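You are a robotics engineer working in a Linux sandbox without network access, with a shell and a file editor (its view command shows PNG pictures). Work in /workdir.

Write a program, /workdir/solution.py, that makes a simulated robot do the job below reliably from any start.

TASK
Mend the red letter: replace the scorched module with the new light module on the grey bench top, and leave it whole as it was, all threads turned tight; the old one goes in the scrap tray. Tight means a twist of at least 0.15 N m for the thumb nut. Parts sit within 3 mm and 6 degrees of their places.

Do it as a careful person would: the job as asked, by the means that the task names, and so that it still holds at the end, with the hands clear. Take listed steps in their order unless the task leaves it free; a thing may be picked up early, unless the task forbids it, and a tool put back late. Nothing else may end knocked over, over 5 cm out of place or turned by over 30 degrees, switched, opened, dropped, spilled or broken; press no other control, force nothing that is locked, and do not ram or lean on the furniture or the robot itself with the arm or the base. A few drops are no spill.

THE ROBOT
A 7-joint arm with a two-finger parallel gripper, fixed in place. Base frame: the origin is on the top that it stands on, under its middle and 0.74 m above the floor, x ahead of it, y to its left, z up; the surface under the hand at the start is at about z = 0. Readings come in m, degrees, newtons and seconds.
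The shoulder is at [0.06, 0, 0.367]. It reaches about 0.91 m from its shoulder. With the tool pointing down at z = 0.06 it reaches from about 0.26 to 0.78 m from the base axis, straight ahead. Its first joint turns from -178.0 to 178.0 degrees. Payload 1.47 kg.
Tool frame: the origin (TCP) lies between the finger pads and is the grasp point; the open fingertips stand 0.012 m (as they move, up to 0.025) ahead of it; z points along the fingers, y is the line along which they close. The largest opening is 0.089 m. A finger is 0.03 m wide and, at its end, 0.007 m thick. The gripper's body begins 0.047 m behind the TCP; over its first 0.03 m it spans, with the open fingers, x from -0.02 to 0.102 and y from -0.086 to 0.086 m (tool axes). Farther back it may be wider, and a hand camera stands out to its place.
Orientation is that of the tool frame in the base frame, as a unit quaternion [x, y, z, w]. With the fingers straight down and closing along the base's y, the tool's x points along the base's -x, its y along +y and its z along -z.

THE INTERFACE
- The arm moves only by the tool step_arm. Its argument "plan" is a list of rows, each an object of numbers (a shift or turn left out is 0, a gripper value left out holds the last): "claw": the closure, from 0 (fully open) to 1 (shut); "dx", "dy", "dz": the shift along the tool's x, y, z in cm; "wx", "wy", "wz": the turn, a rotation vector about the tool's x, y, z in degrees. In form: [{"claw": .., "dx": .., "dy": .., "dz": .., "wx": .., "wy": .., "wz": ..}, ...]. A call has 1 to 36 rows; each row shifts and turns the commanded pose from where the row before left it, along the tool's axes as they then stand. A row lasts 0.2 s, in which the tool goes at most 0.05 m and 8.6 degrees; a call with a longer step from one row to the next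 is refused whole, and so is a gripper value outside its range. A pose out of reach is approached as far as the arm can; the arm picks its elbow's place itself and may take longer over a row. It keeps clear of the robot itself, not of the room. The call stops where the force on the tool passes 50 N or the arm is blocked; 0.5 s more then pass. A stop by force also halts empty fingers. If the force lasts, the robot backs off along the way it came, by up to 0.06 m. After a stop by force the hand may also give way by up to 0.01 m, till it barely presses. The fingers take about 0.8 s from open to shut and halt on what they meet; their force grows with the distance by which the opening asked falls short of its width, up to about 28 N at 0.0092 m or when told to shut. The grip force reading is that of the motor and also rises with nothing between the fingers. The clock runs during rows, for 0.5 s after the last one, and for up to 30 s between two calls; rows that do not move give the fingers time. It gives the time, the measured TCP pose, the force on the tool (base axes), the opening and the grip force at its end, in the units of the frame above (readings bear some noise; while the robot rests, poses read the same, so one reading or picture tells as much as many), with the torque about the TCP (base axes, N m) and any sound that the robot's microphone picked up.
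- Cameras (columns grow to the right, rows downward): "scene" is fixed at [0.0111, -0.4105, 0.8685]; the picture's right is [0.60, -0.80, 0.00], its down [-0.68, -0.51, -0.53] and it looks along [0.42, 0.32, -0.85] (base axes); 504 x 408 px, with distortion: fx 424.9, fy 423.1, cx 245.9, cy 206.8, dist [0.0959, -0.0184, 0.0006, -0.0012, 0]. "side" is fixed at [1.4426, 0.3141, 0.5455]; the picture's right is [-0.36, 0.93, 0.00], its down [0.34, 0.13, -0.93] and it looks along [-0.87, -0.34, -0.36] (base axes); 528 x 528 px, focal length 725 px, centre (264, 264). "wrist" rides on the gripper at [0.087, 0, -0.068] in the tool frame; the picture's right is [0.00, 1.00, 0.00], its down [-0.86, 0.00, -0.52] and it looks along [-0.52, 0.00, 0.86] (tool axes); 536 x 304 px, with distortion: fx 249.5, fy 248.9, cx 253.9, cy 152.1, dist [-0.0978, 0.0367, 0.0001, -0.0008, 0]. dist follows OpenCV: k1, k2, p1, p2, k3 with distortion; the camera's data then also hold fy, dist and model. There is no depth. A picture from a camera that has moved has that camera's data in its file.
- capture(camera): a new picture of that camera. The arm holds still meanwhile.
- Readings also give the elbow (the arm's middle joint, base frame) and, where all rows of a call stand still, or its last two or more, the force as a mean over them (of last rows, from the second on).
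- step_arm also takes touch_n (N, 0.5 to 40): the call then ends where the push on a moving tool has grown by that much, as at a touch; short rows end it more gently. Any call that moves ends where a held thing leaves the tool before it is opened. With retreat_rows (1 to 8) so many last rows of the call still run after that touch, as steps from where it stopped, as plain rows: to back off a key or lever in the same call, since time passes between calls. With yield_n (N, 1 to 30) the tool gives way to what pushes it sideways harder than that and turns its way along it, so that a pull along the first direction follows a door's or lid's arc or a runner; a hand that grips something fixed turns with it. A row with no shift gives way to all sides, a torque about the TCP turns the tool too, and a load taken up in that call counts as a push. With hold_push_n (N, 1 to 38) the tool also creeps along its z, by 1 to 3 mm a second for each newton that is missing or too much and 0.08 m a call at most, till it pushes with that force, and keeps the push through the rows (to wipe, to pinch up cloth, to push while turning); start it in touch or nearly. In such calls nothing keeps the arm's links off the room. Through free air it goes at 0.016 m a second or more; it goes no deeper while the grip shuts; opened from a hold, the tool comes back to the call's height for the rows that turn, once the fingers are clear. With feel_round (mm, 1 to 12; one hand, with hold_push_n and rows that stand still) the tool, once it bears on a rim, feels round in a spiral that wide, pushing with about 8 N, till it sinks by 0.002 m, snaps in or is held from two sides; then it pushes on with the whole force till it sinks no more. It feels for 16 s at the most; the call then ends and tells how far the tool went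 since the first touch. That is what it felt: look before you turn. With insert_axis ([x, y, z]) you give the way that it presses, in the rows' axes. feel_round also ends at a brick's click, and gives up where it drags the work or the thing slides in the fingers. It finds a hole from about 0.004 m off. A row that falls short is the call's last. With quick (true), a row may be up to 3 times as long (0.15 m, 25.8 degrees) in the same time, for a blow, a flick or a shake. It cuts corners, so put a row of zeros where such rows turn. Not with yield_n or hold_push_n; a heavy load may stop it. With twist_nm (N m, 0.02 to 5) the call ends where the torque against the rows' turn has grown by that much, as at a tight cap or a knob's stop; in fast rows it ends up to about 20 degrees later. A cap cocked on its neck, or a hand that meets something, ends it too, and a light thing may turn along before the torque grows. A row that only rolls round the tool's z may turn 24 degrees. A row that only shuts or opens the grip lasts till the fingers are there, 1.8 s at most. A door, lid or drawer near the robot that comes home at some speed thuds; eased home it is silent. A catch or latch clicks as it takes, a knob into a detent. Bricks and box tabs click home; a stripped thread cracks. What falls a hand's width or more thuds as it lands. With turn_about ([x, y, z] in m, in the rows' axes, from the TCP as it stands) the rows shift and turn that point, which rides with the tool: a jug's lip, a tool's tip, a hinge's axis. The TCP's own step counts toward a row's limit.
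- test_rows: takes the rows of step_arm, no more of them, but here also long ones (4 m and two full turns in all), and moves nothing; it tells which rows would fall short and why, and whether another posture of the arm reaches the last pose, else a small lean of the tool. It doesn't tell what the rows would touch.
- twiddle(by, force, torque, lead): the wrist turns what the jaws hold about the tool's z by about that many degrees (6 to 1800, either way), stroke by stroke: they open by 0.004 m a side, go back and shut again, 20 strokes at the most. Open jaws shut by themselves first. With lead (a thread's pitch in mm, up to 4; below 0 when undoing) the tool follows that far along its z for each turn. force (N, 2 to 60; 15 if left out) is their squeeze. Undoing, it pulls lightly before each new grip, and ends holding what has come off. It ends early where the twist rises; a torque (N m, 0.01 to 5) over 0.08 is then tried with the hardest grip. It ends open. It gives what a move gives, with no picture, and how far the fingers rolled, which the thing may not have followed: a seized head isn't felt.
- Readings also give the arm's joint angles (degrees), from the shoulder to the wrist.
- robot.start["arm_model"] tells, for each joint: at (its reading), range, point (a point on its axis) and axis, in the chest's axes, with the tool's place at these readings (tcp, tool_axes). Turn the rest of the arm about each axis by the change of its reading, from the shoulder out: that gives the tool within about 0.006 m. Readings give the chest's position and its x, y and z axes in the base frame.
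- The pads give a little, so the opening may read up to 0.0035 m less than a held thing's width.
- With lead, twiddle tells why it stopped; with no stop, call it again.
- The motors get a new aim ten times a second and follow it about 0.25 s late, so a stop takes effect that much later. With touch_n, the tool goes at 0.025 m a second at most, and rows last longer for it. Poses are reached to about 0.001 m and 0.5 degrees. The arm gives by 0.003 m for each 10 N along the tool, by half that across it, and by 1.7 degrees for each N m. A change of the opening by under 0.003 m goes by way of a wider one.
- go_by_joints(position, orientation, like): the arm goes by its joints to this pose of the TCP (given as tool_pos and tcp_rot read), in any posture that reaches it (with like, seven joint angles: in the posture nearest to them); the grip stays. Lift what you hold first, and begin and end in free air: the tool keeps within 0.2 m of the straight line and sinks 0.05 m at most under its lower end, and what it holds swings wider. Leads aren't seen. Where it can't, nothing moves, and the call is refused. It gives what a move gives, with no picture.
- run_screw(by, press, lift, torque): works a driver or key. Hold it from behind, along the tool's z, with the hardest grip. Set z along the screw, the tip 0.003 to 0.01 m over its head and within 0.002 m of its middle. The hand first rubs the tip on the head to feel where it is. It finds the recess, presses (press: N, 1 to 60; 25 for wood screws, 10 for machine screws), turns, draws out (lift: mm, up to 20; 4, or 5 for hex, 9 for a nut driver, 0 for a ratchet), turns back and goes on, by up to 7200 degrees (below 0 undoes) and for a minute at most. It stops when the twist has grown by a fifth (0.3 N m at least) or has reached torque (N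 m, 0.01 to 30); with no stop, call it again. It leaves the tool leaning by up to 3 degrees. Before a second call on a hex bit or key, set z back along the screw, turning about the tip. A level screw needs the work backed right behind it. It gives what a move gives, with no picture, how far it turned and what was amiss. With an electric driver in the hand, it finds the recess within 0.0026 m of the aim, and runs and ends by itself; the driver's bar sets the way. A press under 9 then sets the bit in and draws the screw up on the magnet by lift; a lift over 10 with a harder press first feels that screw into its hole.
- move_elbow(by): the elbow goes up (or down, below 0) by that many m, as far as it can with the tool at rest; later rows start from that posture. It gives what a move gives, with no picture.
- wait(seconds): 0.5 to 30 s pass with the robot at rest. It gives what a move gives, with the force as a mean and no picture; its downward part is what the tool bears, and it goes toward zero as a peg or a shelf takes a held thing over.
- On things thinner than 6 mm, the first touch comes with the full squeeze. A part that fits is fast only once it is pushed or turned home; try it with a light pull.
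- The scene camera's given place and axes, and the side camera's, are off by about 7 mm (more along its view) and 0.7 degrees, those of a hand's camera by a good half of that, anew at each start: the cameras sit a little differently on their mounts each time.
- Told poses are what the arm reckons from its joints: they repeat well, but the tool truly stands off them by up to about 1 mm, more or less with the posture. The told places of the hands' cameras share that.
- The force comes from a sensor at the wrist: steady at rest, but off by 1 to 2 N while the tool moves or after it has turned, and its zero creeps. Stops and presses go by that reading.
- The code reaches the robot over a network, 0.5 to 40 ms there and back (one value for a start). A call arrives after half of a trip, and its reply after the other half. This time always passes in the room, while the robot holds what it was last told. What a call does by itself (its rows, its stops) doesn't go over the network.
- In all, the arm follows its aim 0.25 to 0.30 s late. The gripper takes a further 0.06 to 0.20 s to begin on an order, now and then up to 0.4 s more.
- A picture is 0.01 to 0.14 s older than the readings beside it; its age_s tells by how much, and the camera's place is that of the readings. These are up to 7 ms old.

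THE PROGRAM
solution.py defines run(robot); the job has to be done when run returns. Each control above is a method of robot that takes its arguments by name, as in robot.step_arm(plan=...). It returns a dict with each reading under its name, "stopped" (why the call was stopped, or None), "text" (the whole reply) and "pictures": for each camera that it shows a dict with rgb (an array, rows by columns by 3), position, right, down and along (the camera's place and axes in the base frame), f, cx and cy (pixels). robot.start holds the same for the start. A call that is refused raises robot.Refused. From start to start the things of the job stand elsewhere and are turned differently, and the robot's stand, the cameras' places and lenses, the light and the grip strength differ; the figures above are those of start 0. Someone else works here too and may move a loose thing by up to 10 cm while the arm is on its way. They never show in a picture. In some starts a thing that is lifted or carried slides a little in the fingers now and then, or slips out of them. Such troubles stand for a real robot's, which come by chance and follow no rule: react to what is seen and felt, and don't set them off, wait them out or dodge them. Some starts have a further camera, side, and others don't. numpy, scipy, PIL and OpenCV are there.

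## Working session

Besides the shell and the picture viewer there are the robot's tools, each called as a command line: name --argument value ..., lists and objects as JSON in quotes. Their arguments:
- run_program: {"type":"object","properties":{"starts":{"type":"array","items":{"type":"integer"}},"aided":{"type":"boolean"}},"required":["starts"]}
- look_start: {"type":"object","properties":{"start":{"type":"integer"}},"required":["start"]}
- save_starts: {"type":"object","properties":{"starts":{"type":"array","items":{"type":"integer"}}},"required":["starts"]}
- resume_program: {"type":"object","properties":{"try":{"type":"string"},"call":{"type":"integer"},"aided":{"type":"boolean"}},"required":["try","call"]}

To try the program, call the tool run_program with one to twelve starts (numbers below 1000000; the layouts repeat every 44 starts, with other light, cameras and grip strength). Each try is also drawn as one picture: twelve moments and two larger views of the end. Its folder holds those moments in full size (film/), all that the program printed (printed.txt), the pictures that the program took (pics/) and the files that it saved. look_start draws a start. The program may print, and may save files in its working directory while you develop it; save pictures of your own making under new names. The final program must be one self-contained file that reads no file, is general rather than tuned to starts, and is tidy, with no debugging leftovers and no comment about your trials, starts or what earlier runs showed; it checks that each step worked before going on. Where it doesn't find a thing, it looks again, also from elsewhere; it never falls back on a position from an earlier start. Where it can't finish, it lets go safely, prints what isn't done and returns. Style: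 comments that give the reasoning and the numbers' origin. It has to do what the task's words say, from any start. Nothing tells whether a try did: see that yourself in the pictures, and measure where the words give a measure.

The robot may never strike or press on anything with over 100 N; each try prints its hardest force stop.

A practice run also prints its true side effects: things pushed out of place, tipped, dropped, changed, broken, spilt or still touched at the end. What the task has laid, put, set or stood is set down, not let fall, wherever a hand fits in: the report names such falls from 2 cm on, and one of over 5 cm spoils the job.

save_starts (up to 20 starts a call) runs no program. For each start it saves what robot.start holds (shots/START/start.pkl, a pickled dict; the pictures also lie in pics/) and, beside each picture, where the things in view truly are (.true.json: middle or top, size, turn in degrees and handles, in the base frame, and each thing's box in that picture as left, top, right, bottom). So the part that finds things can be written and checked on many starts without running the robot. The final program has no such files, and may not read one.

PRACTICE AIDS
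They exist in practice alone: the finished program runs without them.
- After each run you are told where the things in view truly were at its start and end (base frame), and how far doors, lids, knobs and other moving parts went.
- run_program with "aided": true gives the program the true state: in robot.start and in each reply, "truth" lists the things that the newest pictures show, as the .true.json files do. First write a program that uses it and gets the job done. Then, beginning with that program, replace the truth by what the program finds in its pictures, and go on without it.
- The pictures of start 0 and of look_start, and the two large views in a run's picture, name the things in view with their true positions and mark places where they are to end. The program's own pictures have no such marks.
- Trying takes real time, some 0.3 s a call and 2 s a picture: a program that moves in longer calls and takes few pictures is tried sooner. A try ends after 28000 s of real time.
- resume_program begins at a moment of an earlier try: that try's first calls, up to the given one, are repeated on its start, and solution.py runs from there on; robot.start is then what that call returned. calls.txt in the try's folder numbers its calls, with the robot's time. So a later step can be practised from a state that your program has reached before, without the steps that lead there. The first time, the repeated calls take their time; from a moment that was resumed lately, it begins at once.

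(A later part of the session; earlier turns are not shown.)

```bash
cd /workdir; cat src/f_arm.py; cat dev/build.sh dev/wrap.py dev/main.py
```

```text
# ---------------------------------------------------------------- moving

# Just under what a row may do, and what a call may hold.
ROW_STEP, ROW_TURN, ROW_ROLL, ROWS_PER_CALL = 0.04, 8.0, 23.0, 36
FULL_GAP = 0.0887
# The arm follows its aim late: after two more rows it stands within 0.1 mm of where it stays.
SETTLE = [{"dz": 0.0}] * 2
# With the TCP this high, the fingers and what they hold pass 0.01 above the letter.
TRAVEL_HEIGHT = 0.105
# Strains up to the first figure leave ample room; beyond the second a move isn't made.
EASY, TOO_TIGHT = 1.0, 9.0


def line(a, b, step=ROW_STEP, angle=ROW_TURN):
    """Evenly spaced poses after a, up to b."""
    way, rotation = change(a, b)
    count = int(max(1, np.ceil(norm(way) / step), np.ceil(norm(rotation) / angle)))
    return [changed(a, way * k / count, rotation * k / count) for k in range(1, count + 1)]


def through(poses, step=ROW_STEP, angle=ROW_TURN):
    return [pose for a, b in zip(poses, poses[1:]) for pose in line(a, b, step, angle)]


def at_least(pose, z):
    return at_height(pose, max(z, pose[2, 3]))


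def crossings(a, b, last_joint):
    """Ways from a to b: straight, round the arm's axis, or in a wider bow; rolling either way."""
    (near, first), (far, second) = bearing(a[:3, 3]), bearing(b[:3, 3])
    leans = [change(down(0, 0, 0, yaw_of(pose)), pose)[1] for pose in (a, b)]
    short = wrap(yaw_of(b) - yaw_of(a))
    length = norm(b[:3, 3] - a[:3, 3])
    for roll in (short, short - np.copysign(360, short)):
        # The last joint takes up nearly all of a roll, and ends at 175 degrees.
        if abs(last_joint + second - first - roll) > 230:
            continue
        for round_share, bow in ((0, 0), (1, 0), (1, 0.4 * min(length, 0.2))) if length > 0.05 else ((0, 0),):
            count = int(max((1 + round_share) * length / ROW_STEP,
                            (abs(roll) + norm(leans[1] - leans[0])) / ROW_TURN)) + 1
            path = []
            for t in np.arange(1, count + 1) / count:
                radius = near + t * (far - near) + bow * np.sin(np.pi * t)
                angle = np.radians(first + t * (second - first))
                point = a[:3, 3] + t * (b[:3, 3] - a[:3, 3])
                point[:2] += round_share * (SHOULDER[:2] + radius * np.array([np.cos(angle), np.sin(angle)]) - point[:2])
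                path.append(changed(down(*point, yaw_of(a) + t * roll), 0, leans[0] + t * (leans[1] - leans[0])))
            yield path


def rows_along(path):
    rows = []
    for a, b in zip(path, path[1:]):
        step, rotation = change(np.eye(4), inv(a) @ b)
        rows.append(dict(zip(("dx", "dy", "dz", "wx", "wy", "wz"), map(float, (*step * 100, *rotation)))))
    return rows


def opening(gap):
    """The row that asks the fingers for this gap."""
    return {"claw": float(np.clip(1 - gap / FULL_GAP, 0, 1))}


class Arm:
    """The robot's calls, with the readings that they leave."""

    def __init__(self, robot):
        self.robot, self.body = robot, Body(robot.start)
        self.mount = np.eye(4)
        # Balls in the tool's frame for what is held, and the distance of points from the room.
        self.load = np.zeros((0, 4))
        self.room = lambda points: points[..., 2] - Bench.TALL
        self.read(robot.start)

    def read(self, reply):
        self.pose = shift(*reply["tool_pos"])
        self.pose[:3, :3] = Rotation.from_quat(reply["tcp_rot"]).as_matrix()
        self.joints, self.gap = np.array(reply["joint angles"]), reply["finger_gap"]
        self.force = np.array(reply.get("mean force", reply["ft_force"]))
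        self.torque = np.array(reply["wrist_torque"])
        return reply["stopped"]

    def run_rows(self, rows, **limits):
        """Gives the reason if the rows were stopped, else None."""
        for first in range(0, len(rows), ROWS_PER_CALL):
            reply = self.robot.step_arm(plan=rows[first:first + ROWS_PER_CALL], **limits)
            stopped = self.read(reply)
            if stopped:
                return stopped
            if "out of reach" in reply["text"]:
                raise OutOfReach("the arm fell short of a pose")
        return None

    def follow(self, path):
        stopped = self.run_rows(rows_along([self.pose, *path]) + SETTLE)
        if stopped:
            raise Trouble(f"the arm was stopped ({stopped})")

    def move(self, *goals, step=ROW_STEP):
        """Go in straight lines through free air."""
        self.follow(through([self.pose, *goals], step))

    def move_exactly(self, goal):
        """The arm goes in steps of 1 mm and 0.5 degrees: correct until the nearest step is reached."""
        for _ in range(4):
            self.move(goal)
            step, rotation = change(self.pose, goal)
            if np.abs(step[:2]).max() < 0.0005 and abs(rotation[2]) < 0.3:
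                break

    def feel(self, goal, force, step=0.002):
        """Go slowly to the goal, or until the push has grown by that force; tells whether it did."""
        return bool(self.run_rows(rows_along([self.pose, *line(self.pose, goal, step)]), touch_n=force))

    def open_to(self, gap):
        self.run_rows([opening(gap)])

    def look(self, camera="wrist"):
        picture = self.robot.capture(camera=camera)["pictures"][camera]
        return View(picture, self.mount, self.pose, self.gap) if camera == "wrist" else View(picture)

    def plan_rows(self, options, hand):
        """The best way by rows: (cost, worst strain, option, path)."""
        start = at_least(self.pose, TRAVEL_HEIGHT)
        ways = []
        for index, (poses, _) in enumerate(options):
            end, work = at_least(poses[0], TRAVEL_HEIGHT), through(poses, 0.02, 15)
            for across in crossings(start, end, self.joints[6]):
                ways.append((index, line(self.pose, start) + across + line(end, poses[0]), work))
        if not ways:
            return np.inf, np.inf, 0, []
        worst, mean, _ = self.body.trace([self.joints] * len(ways), [path + work for _, path, work in ways],
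                                         hand, self.room)
        costs = worst + mean + [options[index][1] + 0.01 * len(path) for index, path, _ in ways]
        best = costs.argmin()
        return costs[best], worst[best], *ways[best][:2]

    def plan_joints(self, options, hand, height):
        """The best change of posture at that height: (cost, worst strain, option, height, posture)."""
        rise = line(self.pose, at_least(self.pose, height))
        rising, _, risen = self.body.trace([self.joints], [rise], hand, self.room)
        ends = np.array([at_least(poses[0], height) for poses, _ in options])
        postures = self.body.postures(ends)
        indices = np.repeat(np.arange(len(options)), postures.shape[1])
        postures = postures.reshape(-1, 7)
        paths = [through([end, *poses], 0.02, 15) for end, (poses, _) in zip(ends, options)]
        worst, mean, _ = self.body.trace(postures, [paths[i] for i in indices], hand, self.room)
        worst = np.maximum(worst, rising)
        for t in np.linspace(0, 1, 16):
            worst = np.maximum(worst, self.body.strain(
                risen + t * (postures - risen), hand,
                lambda points: np.minimum(self.room(points), points[..., 2] - SHELL_TOP - NUT_HEIGHT) - 0.02))
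        swing = np.abs(postures - risen).max(1)
        costs = worst + mean + np.array([cost for _, cost in options])[indices] + 1 + 0.003 * swing
        best = costs.argmin()
        return costs[best], worst[best], indices[best], height, postures[best]

    def go(self, options, limit=TOO_TIGHT):
        """Go to the first pose of the best option, in a posture fit for its further poses.

        An option is a list of poses and a cost for choosing it. Gives the index of the one chosen.
        """
        hand = np.vstack([hand_balls(self.gap), self.load])
        cost, worst, index, path = self.plan_rows(options, hand)
        if worst > EASY or cost > 2 * EASY:
            other = min((self.plan_joints(options, hand, height) for height in (0.17, 0.32)), key=lambda p: p[0])
            if other[0] < cost and other[1] < limit:
                _, _, index, height, posture = other
                self.move(at_least(self.pose, height))
                self.swing(at_least(options[index][0][0], height), posture)
                self.move(options[index][0][0])
                return index
        if worst > limit:
            raise OutOfReach("the arm has no room for the move")
        self.follow(path)
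        return index

    def swing(self, goal, posture):
        orientation = Rotation.from_matrix(goal[:3, :3]).as_quat()
        stopped = self.read(self.robot.go_by_joints(position=goal[:3, 3].tolist(), orientation=orientation.tolist(),
                                                    like=posture.tolist()))
        if stopped:
            raise Trouble(f"the arm was stopped ({stopped})")


#!/bin/bash
# build.sh [extra dev files]: dev build with logging;  build.sh final: tidy build
cd /workdir
if [ "$1" = final ]; then cat src/[a-z]_*.py > solution.py; else cat src/[a-z]_*.py "$@" dev/wrap.py dev/main.py > solution.py; fi
python -c "import ast;ast.parse(open('solution.py').read())" && wc -l solution.py

# ================= dev only
import pickle, time as _time, builtins as _b, traceback as _tb
np.set_printoptions(precision=2, suppress=True, linewidth=200)
_T0=_time.time(); _LOG=open('log.txt','w')
def log(*a): _b.print('%.0f'%(_time.time()-_T0),*a,file=_LOG,flush=True)
def ps(T): return 'None' if T is None else '(%.1f %.1f %.1f y%.1f t%.1f)'%(*(T[:3,3]*1000),yaw_of(T),min(tilt_of(T),180-tilt_of(T)))
class Spy:
    def __init__(s,r): s.r=r; s.start=r.start; s.Refused=r.Refused; s.n=0; s.truth=r.start.get('truth'); s.last=r.start
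    def __getattr__(s,name):
        def call(**kw):
            try: o=getattr(s.r,name)(**kw)
            except s.Refused as e: log('REFUSED',name,str(e)[:300]); raise
            s.n+=1
            if o.get('truth'): s.truth=o['truth']
            if name=='capture':
                d=dict(o['pictures'][kw['camera']]); d.update(truth=o.get('truth'),tool_p=s.last['tool_pos'],tool_R=Rotation.from_quat(s.last['tcp_rot']).as_matrix(),gap=s.last['finger_gap'],cam=kw['camera'])
                pickle.dump(d,open('s_%04d.pkl'%s.n,'wb')); log('#%d cap'%s.n,kw['camera']); return o
            a={k:v for k,v in kw.items() if k not in('plan','orientation','position','like')}
            if 'plan' in kw: a['n']=len(kw['plan'])
            x={k:v for k,v in o.items() if v and k not in ('text','truth','pictures','chest position','chest axes','elbow','joint angles','tcp_rot',"joints allow a turn about the tool's z of",'clock','tool_pos','ft_force','mean force','wrist_torque','finger_gap','finger_force') and not k.startswith('stopped in')}
            if 'tool_pos' in o and name!='test_rows':
                s.last=o; T=shift(*o['tool_pos']); T[:3,:3]=Rotation.from_quat(o['tcp_rot']).as_matrix()
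                log('#%d'%s.n,name[:4],' '.join('%s=%s'%kv for kv in a.items()),'t%.0f'%o['clock'],ps(T),'F',o.get('mean force',o['ft_force']),'T',o['wrist_torque'],'g%.1f/%.0f'%(o['finger_gap']*1e3,o['finger_force']),'q',[int(round(q)) for q in o['joint angles']],str(x).replace('the commanded pose now lies on the row','')[:110] if x else '')
            else: log('#%d'%s.n,name,a,str(x)[:400])
            return o
        return call
    def true(s,name):
        return [flat(t['centre'][0],t['centre'][1],t['foot_top_z'][0],t['yaw']) for t in s.truth if t['name']==name and 'centre' in t]
    def tr(s,*names):
        for t in s.truth or []:
            if 'centre' in t and any(n in t['name'] for n in names): log('   T',t['name'],t['centre'],t['yaw'],t['tilt'],t['foot_top_z'])
_fit=fit
def fit(views,shape,guess,*a,**k):
    p,q=_fit(views,shape,guess,*a,**k); log('   fit',[n for n,v in globals().items() if v is shape],ps(guess),'->',ps(p),'%.2f'%q); return p,q
def _trace(cls,name,fmt=None):
    f=getattr(cls,name)
    def g(self,*a,**k):
        if fmt is None: log('>>',name,*[x.part.name+ps(x.pose) if hasattr(x,'part') else x.name for x in a if hasattr(x,'part') or hasattr(x,'name')])
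        t=_time.time(); r=f(self,*a,**k)
        if fmt is not None: log('  ',name,fmt(self,a,r),'%.1fs'%(_time.time()-t))
        return r
    setattr(cls,name,g)
_trace(Arm,'plan_rows',lambda s,a,r:'n%d cost %.2f worst %.2f opt %d'%(len(a[0]),*r[:3]))
_trace(Arm,'plan_joints',lambda s,a,r:'cost %.2f worst %.2f opt %d h %.2f %s'%(*r[:4],np.round(r[4])))
_trace(Part,'search',lambda s,a,r:s.name+' '+' '.join('%.2f%s'%(x,ps(p)) for x,p in r[:3]))
_cal=calibrate
def calibrate(*a):
    m,p=_cal(*a); log('   mount',m[:3,3]*1e3,change(np.eye(4),m)[1],*map(ps,p)); pickle.dump(m,open('mount.pkl','wb')); return m,p
for _c in (Job,Hand,Eyes):
    for _n in [n for n,v in vars(_c).items() if callable(v) and not n.startswith('_') and n not in ('on_stud','in_cradle','height_over','look_down','fit_letter','spot')]: _trace(_c,_n)
_run=run
def print(*a): log('PRINT',*a); _b.print(*a)
def run(robot):
    try: _run(Spy(robot))
    except Exception: log(_tb.format_exc()); _b.print(_tb.format_exc()[-300:])
    log('END')
```

```bash
cd /workdir; cat src/g_job.py
```

```text
# ---------------------------------------------------------------- grips

class Grip:
    """The tool's pose in a part's frame, the width held and the opening to come down with."""

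    def __init__(self, pose, width, gap, cost=0.0):
        self.pose, self.width, self.gap, self.cost = pose, width, gap, cost


def upright_grips(x, y, tips, yaws, width, gap, cost=0.0):
    """Grips from above, with the fingertips that high over the part's underside."""
    return [Grip(down(x, y, tips + tip_reach(width), yaw), width, gap, cost) for yaw in yaws]


def ell_grips(tips, width):
    """Across the stem, beside the centre of mass; best with the camera over the foot, where it sees corners."""
    return [grip for yaw, cost in ((270, 0), (90, 3))
            for grip in upright_grips(-0.048, -0.023, tips, [yaw], width, width + 0.016, cost)]


def leaning_grips():
    """For a module so near the stand that the hand can't get straight above it."""
    grips = []
    for yaw in range(0, 360, 15):
        askew = abs(wrap(2 * yaw)) / 2
        width = MODULE_WIDTH * np.cos(np.radians(askew)) + MODULE_LENGTH * np.sin(np.radians(askew))
        for lean in (-40, -28, -16, 16, 28):
            # The lower corner of the 0.03 wide fingers stays 2 mm over the bench.
            tips = down(0, 0, 0.002, yaw) @ turn(y=lean) @ shift(x=np.copysign(0.008, lean))
            pose = raised(tips, 0.007 * np.sin(np.radians(abs(lean)))) @ shift(z=-tip_reach(MODULE_WIDTH))
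            grips.append(Grip(pose, width, width + 0.014, abs(lean) / 30 + (yaw % 90 > 0)))
    return grips


# The cradles' brackets stand 4 mm high under the fingertips. The plate is so thin that the tips
# go down to its underside.
GRIPS = {THUMB_NUT: upright_grips(0, 0, 0.003, range(0, 360, 30), NUT_WIDTH, 0.036),
         RED_SHELL: ell_grips(0.012, SHELL_WIDTH),
         REFLECTOR: ell_grips(-0.0003, PLATE_WIDTH),
         OLD_MODULE: upright_grips(0, 0, 0.0053, (0, 180), MODULE_WIDTH, 0.032),
         NEW_MODULE: upright_grips(0, 0, 0.0048, (0, 180), MODULE_WIDTH, 0.032)}
# Between flat fingers a thing can slide along the tool's x and z, and turn about its y.
IN_FINGERS = (0.01, 0.0005, 0.005, 0.5, 10, 0.5)


class Thing:
    """A part with the pose in which it was last seen or left."""

    def __init__(self, part, pose):
        self.part, self.pose = part, pose


def apart(a, b):
    return norm(a[:2, 3] - b[:2, 3])


def levelled(pose):
    return flat(*pose[:3, 3], yaw_of(pose))


def spiral(spacing, count):
    """Points that cover a disc evenly from its middle outwards (the sunflower pattern)."""
    k = np.arange(count)
    return 0.6 * spacing * np.sqrt(k)[:, None] * np.column_stack([np.cos(2.4 * k), np.sin(2.4 * k)])


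# ---------------------------------------------------------------- looking

SURVEY_HEIGHT = 0.34
# A true match has 0.8 or more of its edge points on edges, a chance one about 0.4.
AGREES = 0.6


class Eyes:
    """Knows where the letter is and finds the other things."""

    def __init__(self, arm):
        self.arm = arm
        self.fixed = [camera for camera in arm.robot.start["pictures"] if camera != "wrist"]
        self.letter = self.bench = None
        self.overview = []
        # What is on the plaque now, the topmost last: (part, height of its seat).
        self.covers = [(REFLECTOR, PLATE_SEAT), (RED_SHELL, PLAQUE_TOP)]

    def look_down(self, point, z, roll=None, aside=0.0):
        """A wrist picture from over a point, or as near as the arm has room.

        The roll counts from the camera facing away from the arm's axis; without one, any will do.
        """
        radius, direction = bearing(point)
        yaws = yaw_of(self.arm.pose) + np.arange(0, 360, 45) if roll is None else [direction + roll]
        frame = flat(*SHOULDER[:2], z, direction)
        self.arm.go([([down(*apply(frame, (np.clip(radius, 0.24, 0.62) + out, aside, 0)), yaw)], 10 * abs(out))
                     for yaw in yaws for out in (0, 0.05, -0.07)])
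        return self.arm.look()

    def letter_candidates(self):
        """Places that may be the letter: from the start's pictures, then from further round the robot."""
        views = [View(picture) for picture in self.arm.robot.start["pictures"].values()]
        for direction in (0, -50, 50, -90, 90, None):
            found = [hit for view in views for hit in RED_SHELL.search(view, (0.3, 0, PLAQUE_TOP), 0.75, 2)]
            yield from (pose for score, pose in sorted(found, key=lambda hit: -hit[0]) if score > 0.42)
            if direction is not None:
                point = apply(flat(*SHOULDER[:2], 0, direction), (0.38, 0, 0))
                views = [self.look_down(point, SURVEY_HEIGHT), *map(self.arm.look, self.fixed)]

    def survey(self):
        """Find the letter, map the bench, and learn how the wrist camera sits."""
        self.arm.move(at_least(self.arm.pose, SURVEY_HEIGHT))
        for guess in self.letter_candidates():
            view = self.look_down(guess[:3, 3], SURVEY_HEIGHT)
            for _, pose in RED_SHELL.search(view, guess[:3, 3], 0.35, 1):
                pose, share = fit([view], SHELL, pose)
                if share > AGREES and self.calibrate_on(pose):
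                    return
        raise Trouble("the red letter wasn't found")

    def look_all_round(self):
        self.overview = [self.look_down(self.letter[:3, 3], SURVEY_HEIGHT, roll) for roll in (-135, -45, 45, 135)]

    def map_bench(self):
        self.bench = Bench(self.overview, self.letter)
        self.arm.room = self.bench.distance

    def calibrate_on(self, shell):
        """Come closer by stages, so that each stage's guess is within a few pixels."""
        self.letter = at_height(shell, 0)
        self.look_all_round()
        views, before = list(self.overview), self.arm.mount
        for z, stations in ((SURVEY_HEIGHT, ()), (0.19, ((120, 0.07), (40, -0.08), (-40, 0.08), (-120, -0.07))),
                            (0.12, ((-100, 0), (0, 0), (100, 0)))):
            views += [self.look_down(self.letter[:3, 3], z, *station) for station in stations]
            self.arm.mount, (shell, self.letter) = calibrate(views, [(SHELL, shell), (PLAQUE, self.letter)],
                                                             self.arm.mount)
            if min(fit([view], SHELL, shell, FIXED, 2)[1] for view in views) < 0.4:
                # The views don't agree: the letter has been moved meanwhile.
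                self.arm.mount = before
                return False
            self.map_bench()
        return True

    def fit_letter(self, view, guess, others=()):
        others = [*others, *((part.shape, raised(guess, seat)) for part, seat in self.covers)]
        return fit([view], PLAQUE if self.covers else BOARD, guess, LEVEL, 6, others)

    def sight_letter(self):
        """Measure the plaque anew: it lies loose, and creeps by a few mm when it is worked on."""
        part, seat = self.covers[-1] if self.covers else (REFLECTOR, BOARD_TOP - PLATE_HEIGHT)
        for z, roll in ((0.17, None), (SURVEY_HEIGHT, 45), (0.17, 0), (SURVEY_HEIGHT, -45), (0.17, -60)):
            view = self.look_down(self.letter[:3, 3], z, roll)
            guesses = [pose for _, pose in part.search(view, raised(self.letter, seat)[:3, 3], 0.3, 1)]
            guesses = [fit([view], part.shape, pose)[0] for pose in guesses]
            pose, share = max((self.fit_letter(view, at_height(guess, 0)) for guess in [self.letter, *guesses]),
                              key=lambda result: result[1])
            if share > AGREES:
                self.letter = pose
                if z < SURVEY_HEIGHT:
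                    return view
        raise Trouble("the letter is no longer found")

    def spot(self, view, part, near, within):
        """The pose of a level part close to a place, or None."""
        hits = [pose for _, pose in part.search(view, near[:3, 3], within + 2 * part.radius) if apart(pose, near) < within]
        # Of the turns that look the same, keep the one nearest to the known one.
        hits = [pose @ turn(z=part.period * round(wrap(yaw_of(near) - yaw_of(pose)) / part.period)) for pose in hits]
        fits = [fit([view], part.shape, guess, LEVEL, 8) for guess in [near, *hits]]
        pose, share = max(fits, key=lambda result: result[1])
        return pose if share > AGREES else None

    def bench_views(self):
        """Ever more pictures of the bench: those at hand, new ones, and then from other places."""
        yield self.overview
        self.look_all_round()
        self.map_bench()
        yield self.overview + [self.arm.look(camera) for camera in self.fixed]
        for point in lifted(circle(*self.letter[:2, 3], 0.25, 8), 0):
            if self.bench.at(self.bench.inside_tall, point) < 0:
                try:
                    yield [self.look_down(point, 0.25, roll) for roll in (-60, 60)]
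                except OutOfReach:
                    continue

    def find_on_bench(self, part):
        for views in self.bench_views():
            hits = [hit for view in views for hit in part.search(view, self.letter[:3, 3], 0.55, 6)]
            tried = []
            for _, guess in sorted(hits, key=lambda hit: -hit[0]):
                # The leaflet shows the parts too, and the letter has modules of its own.
                place = guess[:3, 3]
                if (self.bench.at(self.bench.inside_tall, place) > 0.01 or PLAQUE.distance(self.letter, place) < 0.005
                        or any(apart(guess, other) < 0.03 for other in tried) or len(tried) > 3):
                    continue
                tried.append(guess)
                try:
                    pose = self.spot(self.look_down(place, 0.15), part, guess, 0.04)
                except OutOfReach:
                    continue
                if pose is not None:
                    return pose
        raise Trouble(f"the {part.name} wasn't found")


# ---------------------------------------------------------------- picking and placing

# The look before a grip is taken from this far back, where the fingers don't hide the thing.
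HOVER = 0.04


class Hand:
    """Picks things up and sets them down, and keeps track of how they lie in the fingers."""

    def __init__(self, arm, eyes):
        self.arm, self.eyes = arm, eyes
        self.thing = self.grip = self.held = None

    def approach(self, thing, grips, limit=TOO_TIGHT):
        """Go over the thing and look at it there, since it may have been moved. Gives the grip."""
        for _ in range(4):
            self.arm.open_to(grips[0].gap)
            ends = [thing.pose @ grip.pose for grip in grips]
            grip = grips[self.arm.go([([end @ shift(z=-HOVER), end], grip.cost) for end, grip in zip(ends, grips)], limit)]
            pose = self.eyes.spot(self.arm.look(), thing.part, thing.pose, 0.015)
            if pose is not None:
                thing.pose = pose
                return grip
            self.find_again(thing)
        raise Trouble(f"the {thing.part.name} isn't where it was seen")

    def find_again(self, thing):
        for z, roll in ((0.2, 0), (0.3, 90), (0.3, -90)):
            pose = self.eyes.spot(self.eyes.look_down(thing.pose[:3, 3], z, roll), thing.part, thing.pose, 0.13)
            if pose is not None:
                thing.pose = pose
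                return
        thing.pose = self.eyes.find_on_bench(thing.part)

    def close_on(self, thing, grip):
        """From over the thing, go down and shut the fingers; tells whether they hold it."""
        end = thing.pose @ grip.pose
        if abs(self.arm.gap - grip.gap) > 0.002:
            self.arm.open_to(grip.gap)
        self.arm.move_exactly(end @ shift(z=0.005 - HOVER))
        if not self.arm.feel(end, 4, 0.004) or norm(change(self.arm.pose, end)[0]) < 0.002:
            self.arm.open_to(0)
            # A module gripped askew turns between the fingers until it lies flat on them.
            if min(grip.width, MODULE_WIDTH if thing.part is NEW_MODULE else 1) - 0.004 < self.arm.gap < grip.width + 0.003:
                return True
            self.arm.open_to(grip.gap)
        self.arm.move(end @ shift(z=-HOVER))
        return False

    def take_hold(self, thing, grip):
        """Note how the thing lies in the shut fingers, while it still rests at its known height."""
        self.thing, self.grip = thing, grip
        pose, share = fit([self.arm.look()], thing.part.shape, thing.pose)
        self.held = inv(self.arm.pose) @ (pose if share > AGREES else thing.pose)

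    def pick(self, thing, grips=None, limit=TOO_TIGHT):
        for _ in range(4):
            grip = self.approach(thing, grips or GRIPS[thing.part], limit)
            if self.close_on(thing, grip):
                self.take_hold(thing, grip)
                # Slowly at first, since shell and plate ride up their studs.
                self.arm.move(self.arm.pose @ shift(z=-HOVER), step=0.005)
                return
        raise Trouble(f"the {thing.part.name} couldn't be gripped")

    def check_hold(self):
        """See that the thing is still held, and how it lies now. Gives the picture."""
        if self.arm.gap < 0.008:
            raise Lost(f"the {self.thing.part.name} slipped out of the fingers")
        view, tool = self.arm.look(), self.arm.pose
        pose, share = fit([view], self.thing.part.shape, tool @ self.held, IN_FINGERS, 6, axes=tool[:3, :3])
        step, rotation = change(tool @ self.held, pose)
        # A small part's distance is measured no better than this, so less is no sign of sliding.
        if share > AGREES and (self.thing.part.radius > 0.1 or norm(step) > 0.0015 or norm(rotation) > 3):
            self.held = inv(tool) @ pose
        return view

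    def carry(self, places, above):
        """Bring the held thing that far above the best of the (place, cost); gives that place."""
        ends = [(place @ inv(self.held), cost) for place, cost in places]
        return places[self.arm.go([([raised(end, above), end], cost) for end, cost in ends])][0]

    def height_over(self, place):
        """How high the gripped spot of the held thing still is over where it belongs."""
        return self.arm.pose[2, 3] - (place @ inv(self.held))[2, 3]

    def set_down(self, places):
        place = self.carry(places, 0.03)
        self.check_hold()
        end = place @ inv(self.held)
        self.arm.move(raised(end, 0.03))
        self.arm.feel(raised(end, 0.004), 3, 0.004) or self.arm.feel(raised(self.arm.pose, -0.01), 2, 0.001)
        if self.height_over(place) > 0.004:
            raise Trouble(f"something lies where the {self.thing.part.name} was to go")
        self.release(place)

    def insert(self, place, mouth, home, spacing):
        """Lower the held thing into a place whose mouth is that high over it.

        The play is no wider than the arm's steps, so where the thing lands on the rim,
        it is lifted and tried a little to the side. Under the height home it is in.
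        """
        for offset in spiral(spacing, 20):
            end = shift(*offset) @ place @ inv(self.held)
            self.arm.move_exactly(raised(end, mouth + 0.003))
            for force in (2, 3, 3, 3):
                before = self.height_over(place)
                self.arm.feel(raised(self.arm.pose, -before - 0.002), force, 0.001 if mouth < 0.01 else 0.002)
                if self.height_over(place) < home:
                    return
                if self.height_over(place) > min(before, mouth) - 0.001:
                    break
            self.arm.move(at_height(self.arm.pose, end[2, 3] + mouth + 0.003), step=0.005)
            self.check_hold()
        raise Trouble(f"the {self.thing.part.name} doesn't go into its place")

    def release(self, place):
        self.thing.pose, self.thing = place, None
        self.arm.open_to(self.grip.gap)
        self.arm.move(self.arm.pose @ shift(z=-HOVER), step=0.015)


# ---------------------------------------------------------------- the job

# The nut is bored out over its first 3 mm; the rest of the stud's end is 6 turns of 1 mm pitch.
NUT_LEAD_IN, PITCH = 0.003, 0.001
THREAD = 360 * (STUD_TOP - SHELL_TOP - NUT_LEAD_IN) / PITCH
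# Free places on the plaque, clear of the fingers that grip shell and plate.
NUT_RESTS = ((0.065, 0.085), (0.065, 0.025), (0.025, 0.060), (0.025, 0.100))


def roll_rows(angle, per_row=ROW_ROLL):
    count = int(np.ceil(abs(angle) / per_row))
    return [{"wz": angle / count} for _ in range(count)]


class Job:
    def __init__(self, robot):
        self.arm = Arm(robot)
        self.eyes = Eyes(self.arm)
        self.hand = Hand(self.arm, self.eyes)
        self.nuts = []

    def on_stud(self, stud, z, yaw=0):
        return self.eyes.letter @ flat(*stud, z, yaw)

    def go_for_strokes(self, end, way):
        """Go over the tool pose end, rolled for the longest stroke that way that has room; gives both."""
        strokes = [(roll, sweep) for roll in range(0, 360, 30) for sweep in (180, 120, 60)]
        options = []
        for roll, sweep in strokes:
            turning = [end @ turn(z=roll + way * part * sweep) for part in (0, 0.5, 1)]
            options.append(([raised(turning[0], HOVER), *turning, raised(turning[-1], HOVER)], 360 / sweep - 2))
        return strokes[self.arm.go(options)]

    def take_off_nut(self, stud):
        self.eyes.sight_letter()
        grip = GRIPS[THUMB_NUT][0]
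        self.arm.open_to(grip.gap)
        roll, sweep = self.go_for_strokes(self.on_stud(stud, SHELL_TOP) @ grip.pose, -1)
        pose = self.eyes.spot(self.arm.look(), THUMB_NUT, self.on_stud(stud, SHELL_TOP, -roll), 0.015)
        if pose is None:
            raise Trouble("no thumb nut is seen on the stud")
        nut = Thing(THUMB_NUT, pose)
        if not self.hand.close_on(nut, grip):
            raise Trouble("the thumb nut couldn't be gripped")
        # The hand rises after the nut, never before it, so that it presses the loose plaque down.
        stroke = roll_rows(-sweep) + [{"dz": -100 * PITCH * sweep / 360}]
        self.arm.run_rows(stroke)
        for turned in np.arange(2 * sweep, 1.6 * THREAD, sweep):
            self.arm.run_rows([opening(NUT_WIDTH + 0.008), *roll_rows(sweep), opening(0), *stroke])
            if turned > THREAD + 120:
                low = self.arm.pose
                if not self.arm.feel(raised(low, 0.006), 3, 0.001):
                    break
                self.arm.move(low)
        else:
            raise Trouble("the thumb nut doesn't come off")
        self.hand.thing, self.hand.grip, self.hand.held = nut, grip, inv(grip.pose)
        rests = [self.eyes.letter @ flat(x, y, PLAQUE_TOP, yaw) for x, y in NUT_RESTS for yaw in range(0, 360, 45)]
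        self.hand.set_down([(rest, 0) for rest in rests if all(apart(rest, other.pose) > 0.05 for other in self.nuts)])
        self.nuts.append(nut)

    def put_on_nut(self, nut, stud):
        self.eyes.sight_letter()
        self.hand.pick(nut)
        start = STUD_TOP - NUT_LEAD_IN
        roll, sweep = self.go_for_strokes(self.on_stud(stud, start) @ inv(self.hand.held), 1)
        self.hand.check_hold()
        self.hand.insert(self.on_stud(stud, start, -roll), NUT_LEAD_IN, NUT_LEAD_IN / 2, 0.001)
        stroke = [{"dz": 100 * PITCH * sweep / 360}] + roll_rows(sweep)
        first, turned = yaw_of(self.arm.pose), 0
        while turned < 1.4 * THREAD:
            stopped = self.arm.run_rows(stroke, twist_nm=0.1)
            done = wrap(first - yaw_of(self.arm.pose) - 90) + 90
            turned += done
            self.arm.run_rows([opening(NUT_WIDTH + 0.008), *roll_rows(-done if stopped else -sweep), opening(0)])
            if stopped and turned > THREAD - 360:
                break
        for twist in (0.24, 0.22, 0.2, 0.18):
            stopped = self.arm.run_rows(roll_rows(min(sweep, 105), 3), twist_nm=twist)
            if stopped:
                break
            self.arm.run_rows([opening(NUT_WIDTH + 0.008), *roll_rows(-min(sweep, 105)), opening(0)])
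        self.hand.release(self.on_stud(stud, SHELL_TOP))

    def free_places(self, pose, probes, margin):
        """Places on the bare bench for a thing now at pose, with all its probe points that far from others."""
        bench, places = self.eyes.bench, []
        steps = level_grid((0, 0), 0.5, 0.02, 0).reshape(-1, 3)
        steps = steps[bench.at(bench.elbow_room, steps[:, None] + apply(pose, lifted(probes, 0))).min(1) > margin]
        for step in sorted(steps, key=norm):
            place = at_height(shift(*step) @ pose, 0)
            if 0.3 < bearing(place[:3, 3])[0] < 0.62 and all(apart(place, other) > 0.06 for other, _ in places):
                places.append((place, 3 * norm(step)))
        return places[:10]

    def take_off_shell(self):
        self.eyes.look_all_round()
        self.eyes.sight_letter()
        self.eyes.map_bench()
        self.shell = Thing(RED_SHELL, raised(self.eyes.letter, PLAQUE_TOP))
        probes = SHELL.points[::3, :2]
        places = self.free_places(self.shell.pose, probes, 0.04) or self.free_places(self.shell.pose, probes, 0.02)
        self.hand.pick(self.shell)
        self.eyes.covers.pop()
        self.hand.set_down(places)

    def take_off_plate(self):
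        self.eyes.sight_letter()
        self.plate = Thing(REFLECTOR, raised(self.eyes.letter, PLATE_SEAT))
        self.hand.pick(self.plate)
        self.eyes.covers.pop()
        self.hand.set_down([(raised(self.shell.pose, SHELL_HEIGHT), 0)])

    def in_cradle(self, cradle):
        x, y, yaw = cradle
        return self.eyes.letter @ flat(x, y, BOARD_TOP, yaw)

    def scrap_old_module(self):
        tray = self.eyes.find_on_bench(SCRAP_TRAY)
        view = self.eyes.sight_letter()
        top = lifted(np.vstack([oblong(0.03, 0.014), oblong(0.012, 0.014)]), MODULE_HEIGHT)
        shades = [np.median(view.colours(view.project(apply(self.in_cradle(cradle), top)))) for cradle in CRADLES]
        self.cradle = CRADLES[np.argmin(shades)]
        self.hand.pick(Thing(OLD_MODULE, self.in_cradle(self.cradle)))
        self.hand.set_down([(tray @ flat(0, 0, TRAY_FLOOR, yaw), 0) for yaw in range(0, 360, 30)])

    def fit_new_module(self):
        module = Thing(NEW_MODULE, self.eyes.find_on_bench(NEW_MODULE))
        try:
            self.hand.pick(module, limit=4)
        except OutOfReach:
            self.hand.pick(module, leaning_grips())
            self.hand.set_down(self.free_places(module.pose, np.zeros((1, 2)), 0.045))
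            self.hand.pick(module)
        x, y, yaw = self.cradle
        place = self.hand.carry([(self.in_cradle((x, y, yaw + half)), 0) for half in (0, 180)], 0.025)
        seat = inv(self.eyes.letter) @ place
        view = self.hand.check_hold()
        self.eyes.letter, _ = self.eyes.fit_letter(view, self.eyes.letter, [(MODULE, self.arm.pose @ self.hand.held)])
        place = self.eyes.letter @ seat
        self.hand.insert(place, CRADLE_TOP - BOARD_TOP, 0.002, 0.001)
        self.hand.release(place)
        fit([self.arm.look()], MODULE, place, FREE)

    def put_on(self, thing, seat, mouth):
        self.eyes.sight_letter()
        self.hand.pick(thing)
        place = self.hand.carry([(raised(self.eyes.letter, seat), 0)], STUD_TOP + 0.006 - seat)
        view = self.hand.check_hold()
        self.eyes.fit_letter(view, self.eyes.letter, [(thing.part.shape, self.arm.pose @ self.hand.held)])
        self.arm.move_exactly(raised(place @ inv(self.hand.held), STUD_TOP + 0.003 - seat))
        self.hand.insert(place, mouth, 0.002, 0.0015)
        self.hand.release(place)
        self.eyes.covers.append((thing.part, seat))
        fit([self.arm.look()], thing.part.shape, place, FREE)

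    def mend(self):
        self.eyes.survey()
        for stud in STUDS:
            self.take_off_nut(stud)
        self.take_off_shell()
        self.take_off_plate()
        self.scrap_old_module()
        self.fit_new_module()
        self.put_on(self.plate, PLATE_SEAT, STUD_TOP - PLATE_SEAT)
        self.put_on(self.shell, PLAQUE_TOP, 0.02)
        for nut, stud in zip(self.nuts, STUDS):
            self.put_on_nut(nut, stud)
        self.eyes.sight_letter()


def run(robot):
    Job(robot).mend()
```

```bash
cd /workdir; cat dev/q6.py dev/q7.py dev/vis.py dev/rect.py dev/view.py; ls runs
```

```text
# offline dry run of the planner over all layouts, with a kinematic fake robot
exec(open('/workdir/dev/vis.py').read())
sys.path.insert(0,'dev'); from rect import truth
class R: pass
V=len(sys.argv)==2
def dry(i):
    r=R(); r.start=pickle.load(open(f'shots/{i}/start.pkl','rb')); T=truth(i)
    j=Job(r); a=j.arm; out=[]
    def follow(path):
        w,m,q=a.body.trace([a.joints],[path],hand_balls(a.gap),a.room); a.joints=q[0]; a.pose=path[-1]; a.w=max(a.w,w[0]); V and print('   ',ps(a.pose),np.round(a.joints),w)
    def swing(goal,q): a.joints=q; a.pose=goal; a.sw+='J'
    a.follow=follow; a.swing=swing; a.look=lambda *x:None; a.w=0; a.sw=''
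    def rep(n): V and print(n); out.append('%s %.0f%s'%(n,a.w,a.sw)); a.w=0; a.sw=''
    L=flat(*T['letter shell']['centre'][:2],0,T['letter shell']['yaw']); j.eyes.letter=L
    room0=a.room; a.room=lambda p:p[...,2]; a.move(at_least(a.pose,0.34)); a.room=room0; a.w=0
    def step(n,f):
        try: x=f(); rep(n+(str(x) if x else ''))
        except OutOfReach: out.append(n+' FAIL'); return False
        return True
    step('ov',lambda:(j.eyes.look_down(L[:3,3],0.34),j.eyes.look_all_round()) and None)
    a.room=lambda p:np.maximum(p[...,2]*.47-(apply(inv(L),p)[...,1]-0.148)*.88,p[...,2]-.27)
    step('cal',lambda:[j.eyes.look_down(L[:3,3],z,*s) for z,ss in ((0.19, ((120, 0.07), (40, -0.08), (-40, 0.08), (-120, -0.07))),(0.12, ((-100, 0), (0, 0), (100, 0)))) for s in ss] and None)
    a.gap=0.036
    def nut(s):
        e=j.on_stud(s,SHELL_TOP)@GRIPS[THUMB_NUT][0].pose; roll,sw=j.go_for_strokes(e,-1); a.move(*[e@turn(z=roll-p*sw) for p in (0,.5,1)]); return '/%d'%sw
    def pick(P,grips,limit=9):
        a.gap=grips[0].gap; k=a.go([([P@g.pose@shift(z=-HOVER),P@g.pose],g.cost) for g in grips],limit); a.gap=grips[k].gap; a.move(P@grips[k].pose,a.pose); return '/%d'%k if len(grips)<20 else '/y%d,l%d'%(k//5*15,(-40,-28,-16,16,28)[k%5])
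    for s in STUDS: step('nut',lambda:nut(s)); j.eyes.look_down(L[:3,3],0.17)
    step('shell',lambda:pick(raised(L,.01),GRIPS[RED_SHELL]))
    for c in CRADLES: step('c',lambda:pick(j.in_cradle(c),GRIPS[OLD_MODULE]))
    M=flat(*T['light module']['centre'][:2],0,T['light module']['yaw'])
    if not step('mod',lambda:pick(M,GRIPS[NEW_MODULE],4)): step('lean',lambda:pick(M,leaning_grips()))
    return out
for i in map(int,sys.argv[1:]):
    t=time.time(); print(i,' | '.join(dry(i)),'%.0fs'%(time.time()-t),flush=True)
exec(open('/workdir/dev/vis.py').read())
b=Body(pickle.load(open('shots/0/start.pkl','rb')))
rng=np.random.default_rng(0); hand=hand_balls(0.036); room=lambda p:p[...,2]+1
for P in ((0.252,-0.091,0.078),(0.202,-0.091,0.078),(0.202,-0.041,0.078),(0.145,-0.191,0.043)):
    r,az=bearing(np.array(P)); G=down(*P,az if P[2]>0.05 else 0)
    seeds=np.column_stack([az+rng.uniform(-130,130,600),rng.uniform(-60,70,600),rng.uniform(-130,130,600),np.full(600,150),rng.uniform(-170,170,600),rng.uniform(-60,70,600),rng.uniform(-170,170,600)])
    q,e=b.follow(seeds,np.repeat(G[None],600,0),30); q=wrap(q[e<1e-4]); q[:,3]%=360
    s=b.strain(q,hand,room); t,pts,ax=b.forward(q); sv=np.linalg.svd(joint_effects(t,pts,ax))[1][:,-1]
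    w1,_,q1=b.trace(q,[line(G,G@turn(z=90))]*len(q),hand,room); w2,_,q2=b.trace(q,[line(G,G@turn(z=-90))]*len(q),hand,room); w3,_,q3=b.trace(q,[line(G,at_height(G,0.17),0.01)]*len(q),hand,room)
    print(P,'r %.3f az %.0f'%(r,az)); shown=[]
    for i in np.argsort(s+w1+w2+w3+0.002*abs(q[:,2])):
        if all(abs(q[i]-o).max()>40 for o in shown) and len(shown)<6: shown.append(q[i]); print('  ',np.round(q[i]),'s %.1f sv %.0f elbow'%(s[i],sv[i]*1e3),pts[i,3],'roll %.1f %.1f up %.1f'%(w1[i],w2[i],w3[i]),np.round(q1[i]-q2[i]))
import pickle,glob,json,sys,time
PIXEL_ORIGIN=0.5
for f in sorted(glob.glob('/workdir/src/[a-y]_*.py')): exec(compile(open(f).read(),f,'exec'))
np.set_printoptions(precision=2,suppress=True,linewidth=170)
def load(f,mount=np.eye(4)):
    d=pickle.load(open(f,'rb')); T=shift(*d['tool_p']); T[:3,:3]=d['tool_R']
    v=View(d,mount,T,d['gap']); v.truth=d.get('truth'); v.name=f.split('/')[-1][:-4]; v.d=d; return v
def tp(v,name,k=0):
    t=[t for t in v.truth if t['name']==name and 'centre' in t][k]
    return flat(t['centre'][0],t['centre'][1],t['foot_top_z'][0],t['yaw'])
def ps(T): return '(%.1f %.1f %.1f yaw %.2f tilt %.2f)'%(*(T[:3,3]*1000),yaw_of(T),tilt_of(T))
def draw(v,items,sc=2,crop=None):
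    im=cv2.resize(v.rgb.astype(np.uint8),None,fx=sc,fy=sc,interpolation=cv2.INTER_CUBIC); allp=[]
    for it in items:
        pts,sl,m=v.match(it[0],it[1],2,it[2] if len(it)>2 else ())
        if not len(pts): continue
        for p,e in zip((v.project(pts)+.5)*sc-.5,m):
            cv2.circle(im,(int(round(p[0])),int(round(p[1]))),1,(0,255,0) if abs(e)<0.8 else (0,120,255),-1); allp.append(p)
    if crop and allp:
        c=np.mean(allp,0); im=cv2.getRectSubPix(im,(crop,crop),(float(int(c[0]))+.5,float(int(c[1]))+.5))
    cv2.putText(im,getattr(v,'name',''),(3,12),0,0.45,(255,255,0),1)
    return im
def mont(ims,cols,out='/workdir/dev/m.png'):
    h=max(i.shape[0] for i in ims); w=max(i.shape[1] for i in ims)
    ims=[cv2.copyMakeBorder(i,0,h-i.shape[0],0,w-i.shape[1],0) for i in ims]
    while len(ims)%cols: ims.append(ims[0]*0)
    cv2.imwrite(out,np.vstack([np.hstack(ims[k:k+cols]) for k in range(0,len(ims),cols)])[...,::-1])
import pickle,json,glob,sys,numpy as np,cv2
def truth(i):
    th={}
    for f in glob.glob(f'shots/{i}/pics/*.true.json'):
        for t in json.load(open(f))['things']:
            if 'centre' in t: th[t['name']]=t
    return th
def proj(c,P):
    q=(P-c['position'])@np.array([c['right'],c['down'],c['along']]).T
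    z=np.maximum(q[...,2],1e-3); x=q[...,0]/z; y=q[...,1]/z
    k1,k2,p1,p2,k3=c.get('dist',np.zeros(5)); r=x*x+y*y; g=1+k1*r+k2*r*r
    u=c['f']*(x*g+2*p1*x*y+p2*(r+2*x*x))+c['cx']; v=c.get('fy',c['f'])*(y*g+p1*(r+2*y*y)+2*p2*x*y)+c['cy']
    u=np.where(r>2.5,-9,u)
    return np.stack([u,v],-1)
if __name__=='__main__':
    ims=[]
    for i,cam,z,fr in [(0,'side',0,1),(19,'side',0,1),(19,'wrist',0,1),(43,'side',0,1),(36,'side',0,1),(34,'scene',0,1),(7,'scene',0,1),(0,'wrist',0,1),(43,'side',0.1,0)]:
        s=pickle.load(open(f'shots/{i}/start.pkl','rb')); t=truth(i)['letter shell']; a=np.radians(t['yaw'])*fr
        X,Y=np.meshgrid(np.arange(-0.7,0.6,0.002),np.arange(0.5,-0.5,-0.002))
        P=np.stack([t['centre'][0]*fr+X*np.cos(a)-Y*np.sin(a),t['centre'][1]*fr+X*np.sin(a)+Y*np.cos(a),X*0+z],-1)
        c=s['pictures'][cam]; uv=proj(c,P).astype(np.float32)
        im=cv2.remap(c['rgb'],uv[...,0],uv[...,1],1)
        im[::50,::5]=(0,255,0); im[::5,::50]=(0,255,0); im[250]=255; im[:,350]=255
        ims.append(im)
    cv2.imwrite('dev/m.png',np.vstack([np.hstack(ims[k:k+3]) for k in (0,3,6)])[...,::-1])
import pickle,sys,numpy as np,cv2,glob
# view.py out cols scale files...
out,cols,sc=sys.argv[1],int(sys.argv[2]),float(sys.argv[3])
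ims=[]
for f in sys.argv[4:]:
    im=pickle.load(open(f,'rb'))['rgb'][...,::-1] if f.endswith('pkl') else cv2.imread(f)
    im=cv2.resize(np.ascontiguousarray(im),None,fx=sc,fy=sc,interpolation=cv2.INTER_CUBIC if sc>1 else cv2.INTER_AREA)
    cv2.putText(im,'/'.join(f.split('/')[-2:])[:-4],(3,12),0,0.42,(0,255,0),1)
    ims.append(im)
h=max(i.shape[0] for i in ims); w=max(i.shape[1] for i in ims)
ims=[cv2.copyMakeBorder(i,0,h-i.shape[0],0,w-i.shape[1],0) for i in ims]
while len(ims)%cols: ims.append(ims[0]*0)
cv2.imwrite(out,np.vstack([np.hstack(ims[k:k+cols]) for k in range(0,len(ims),cols)]))
004_start0
005_start18
006_start18
007_start18
008_start14
008_start18
009_start14
009_start18
010_start18
011_start14
011_start18
011_start42
012_start18
```

View /workdir/start0/pics/000_scene.png

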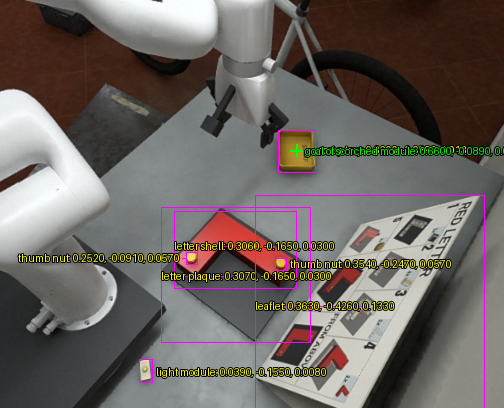

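```bash
cd /workdir; dev/build.sh
```

```text
1425 solution.py
```

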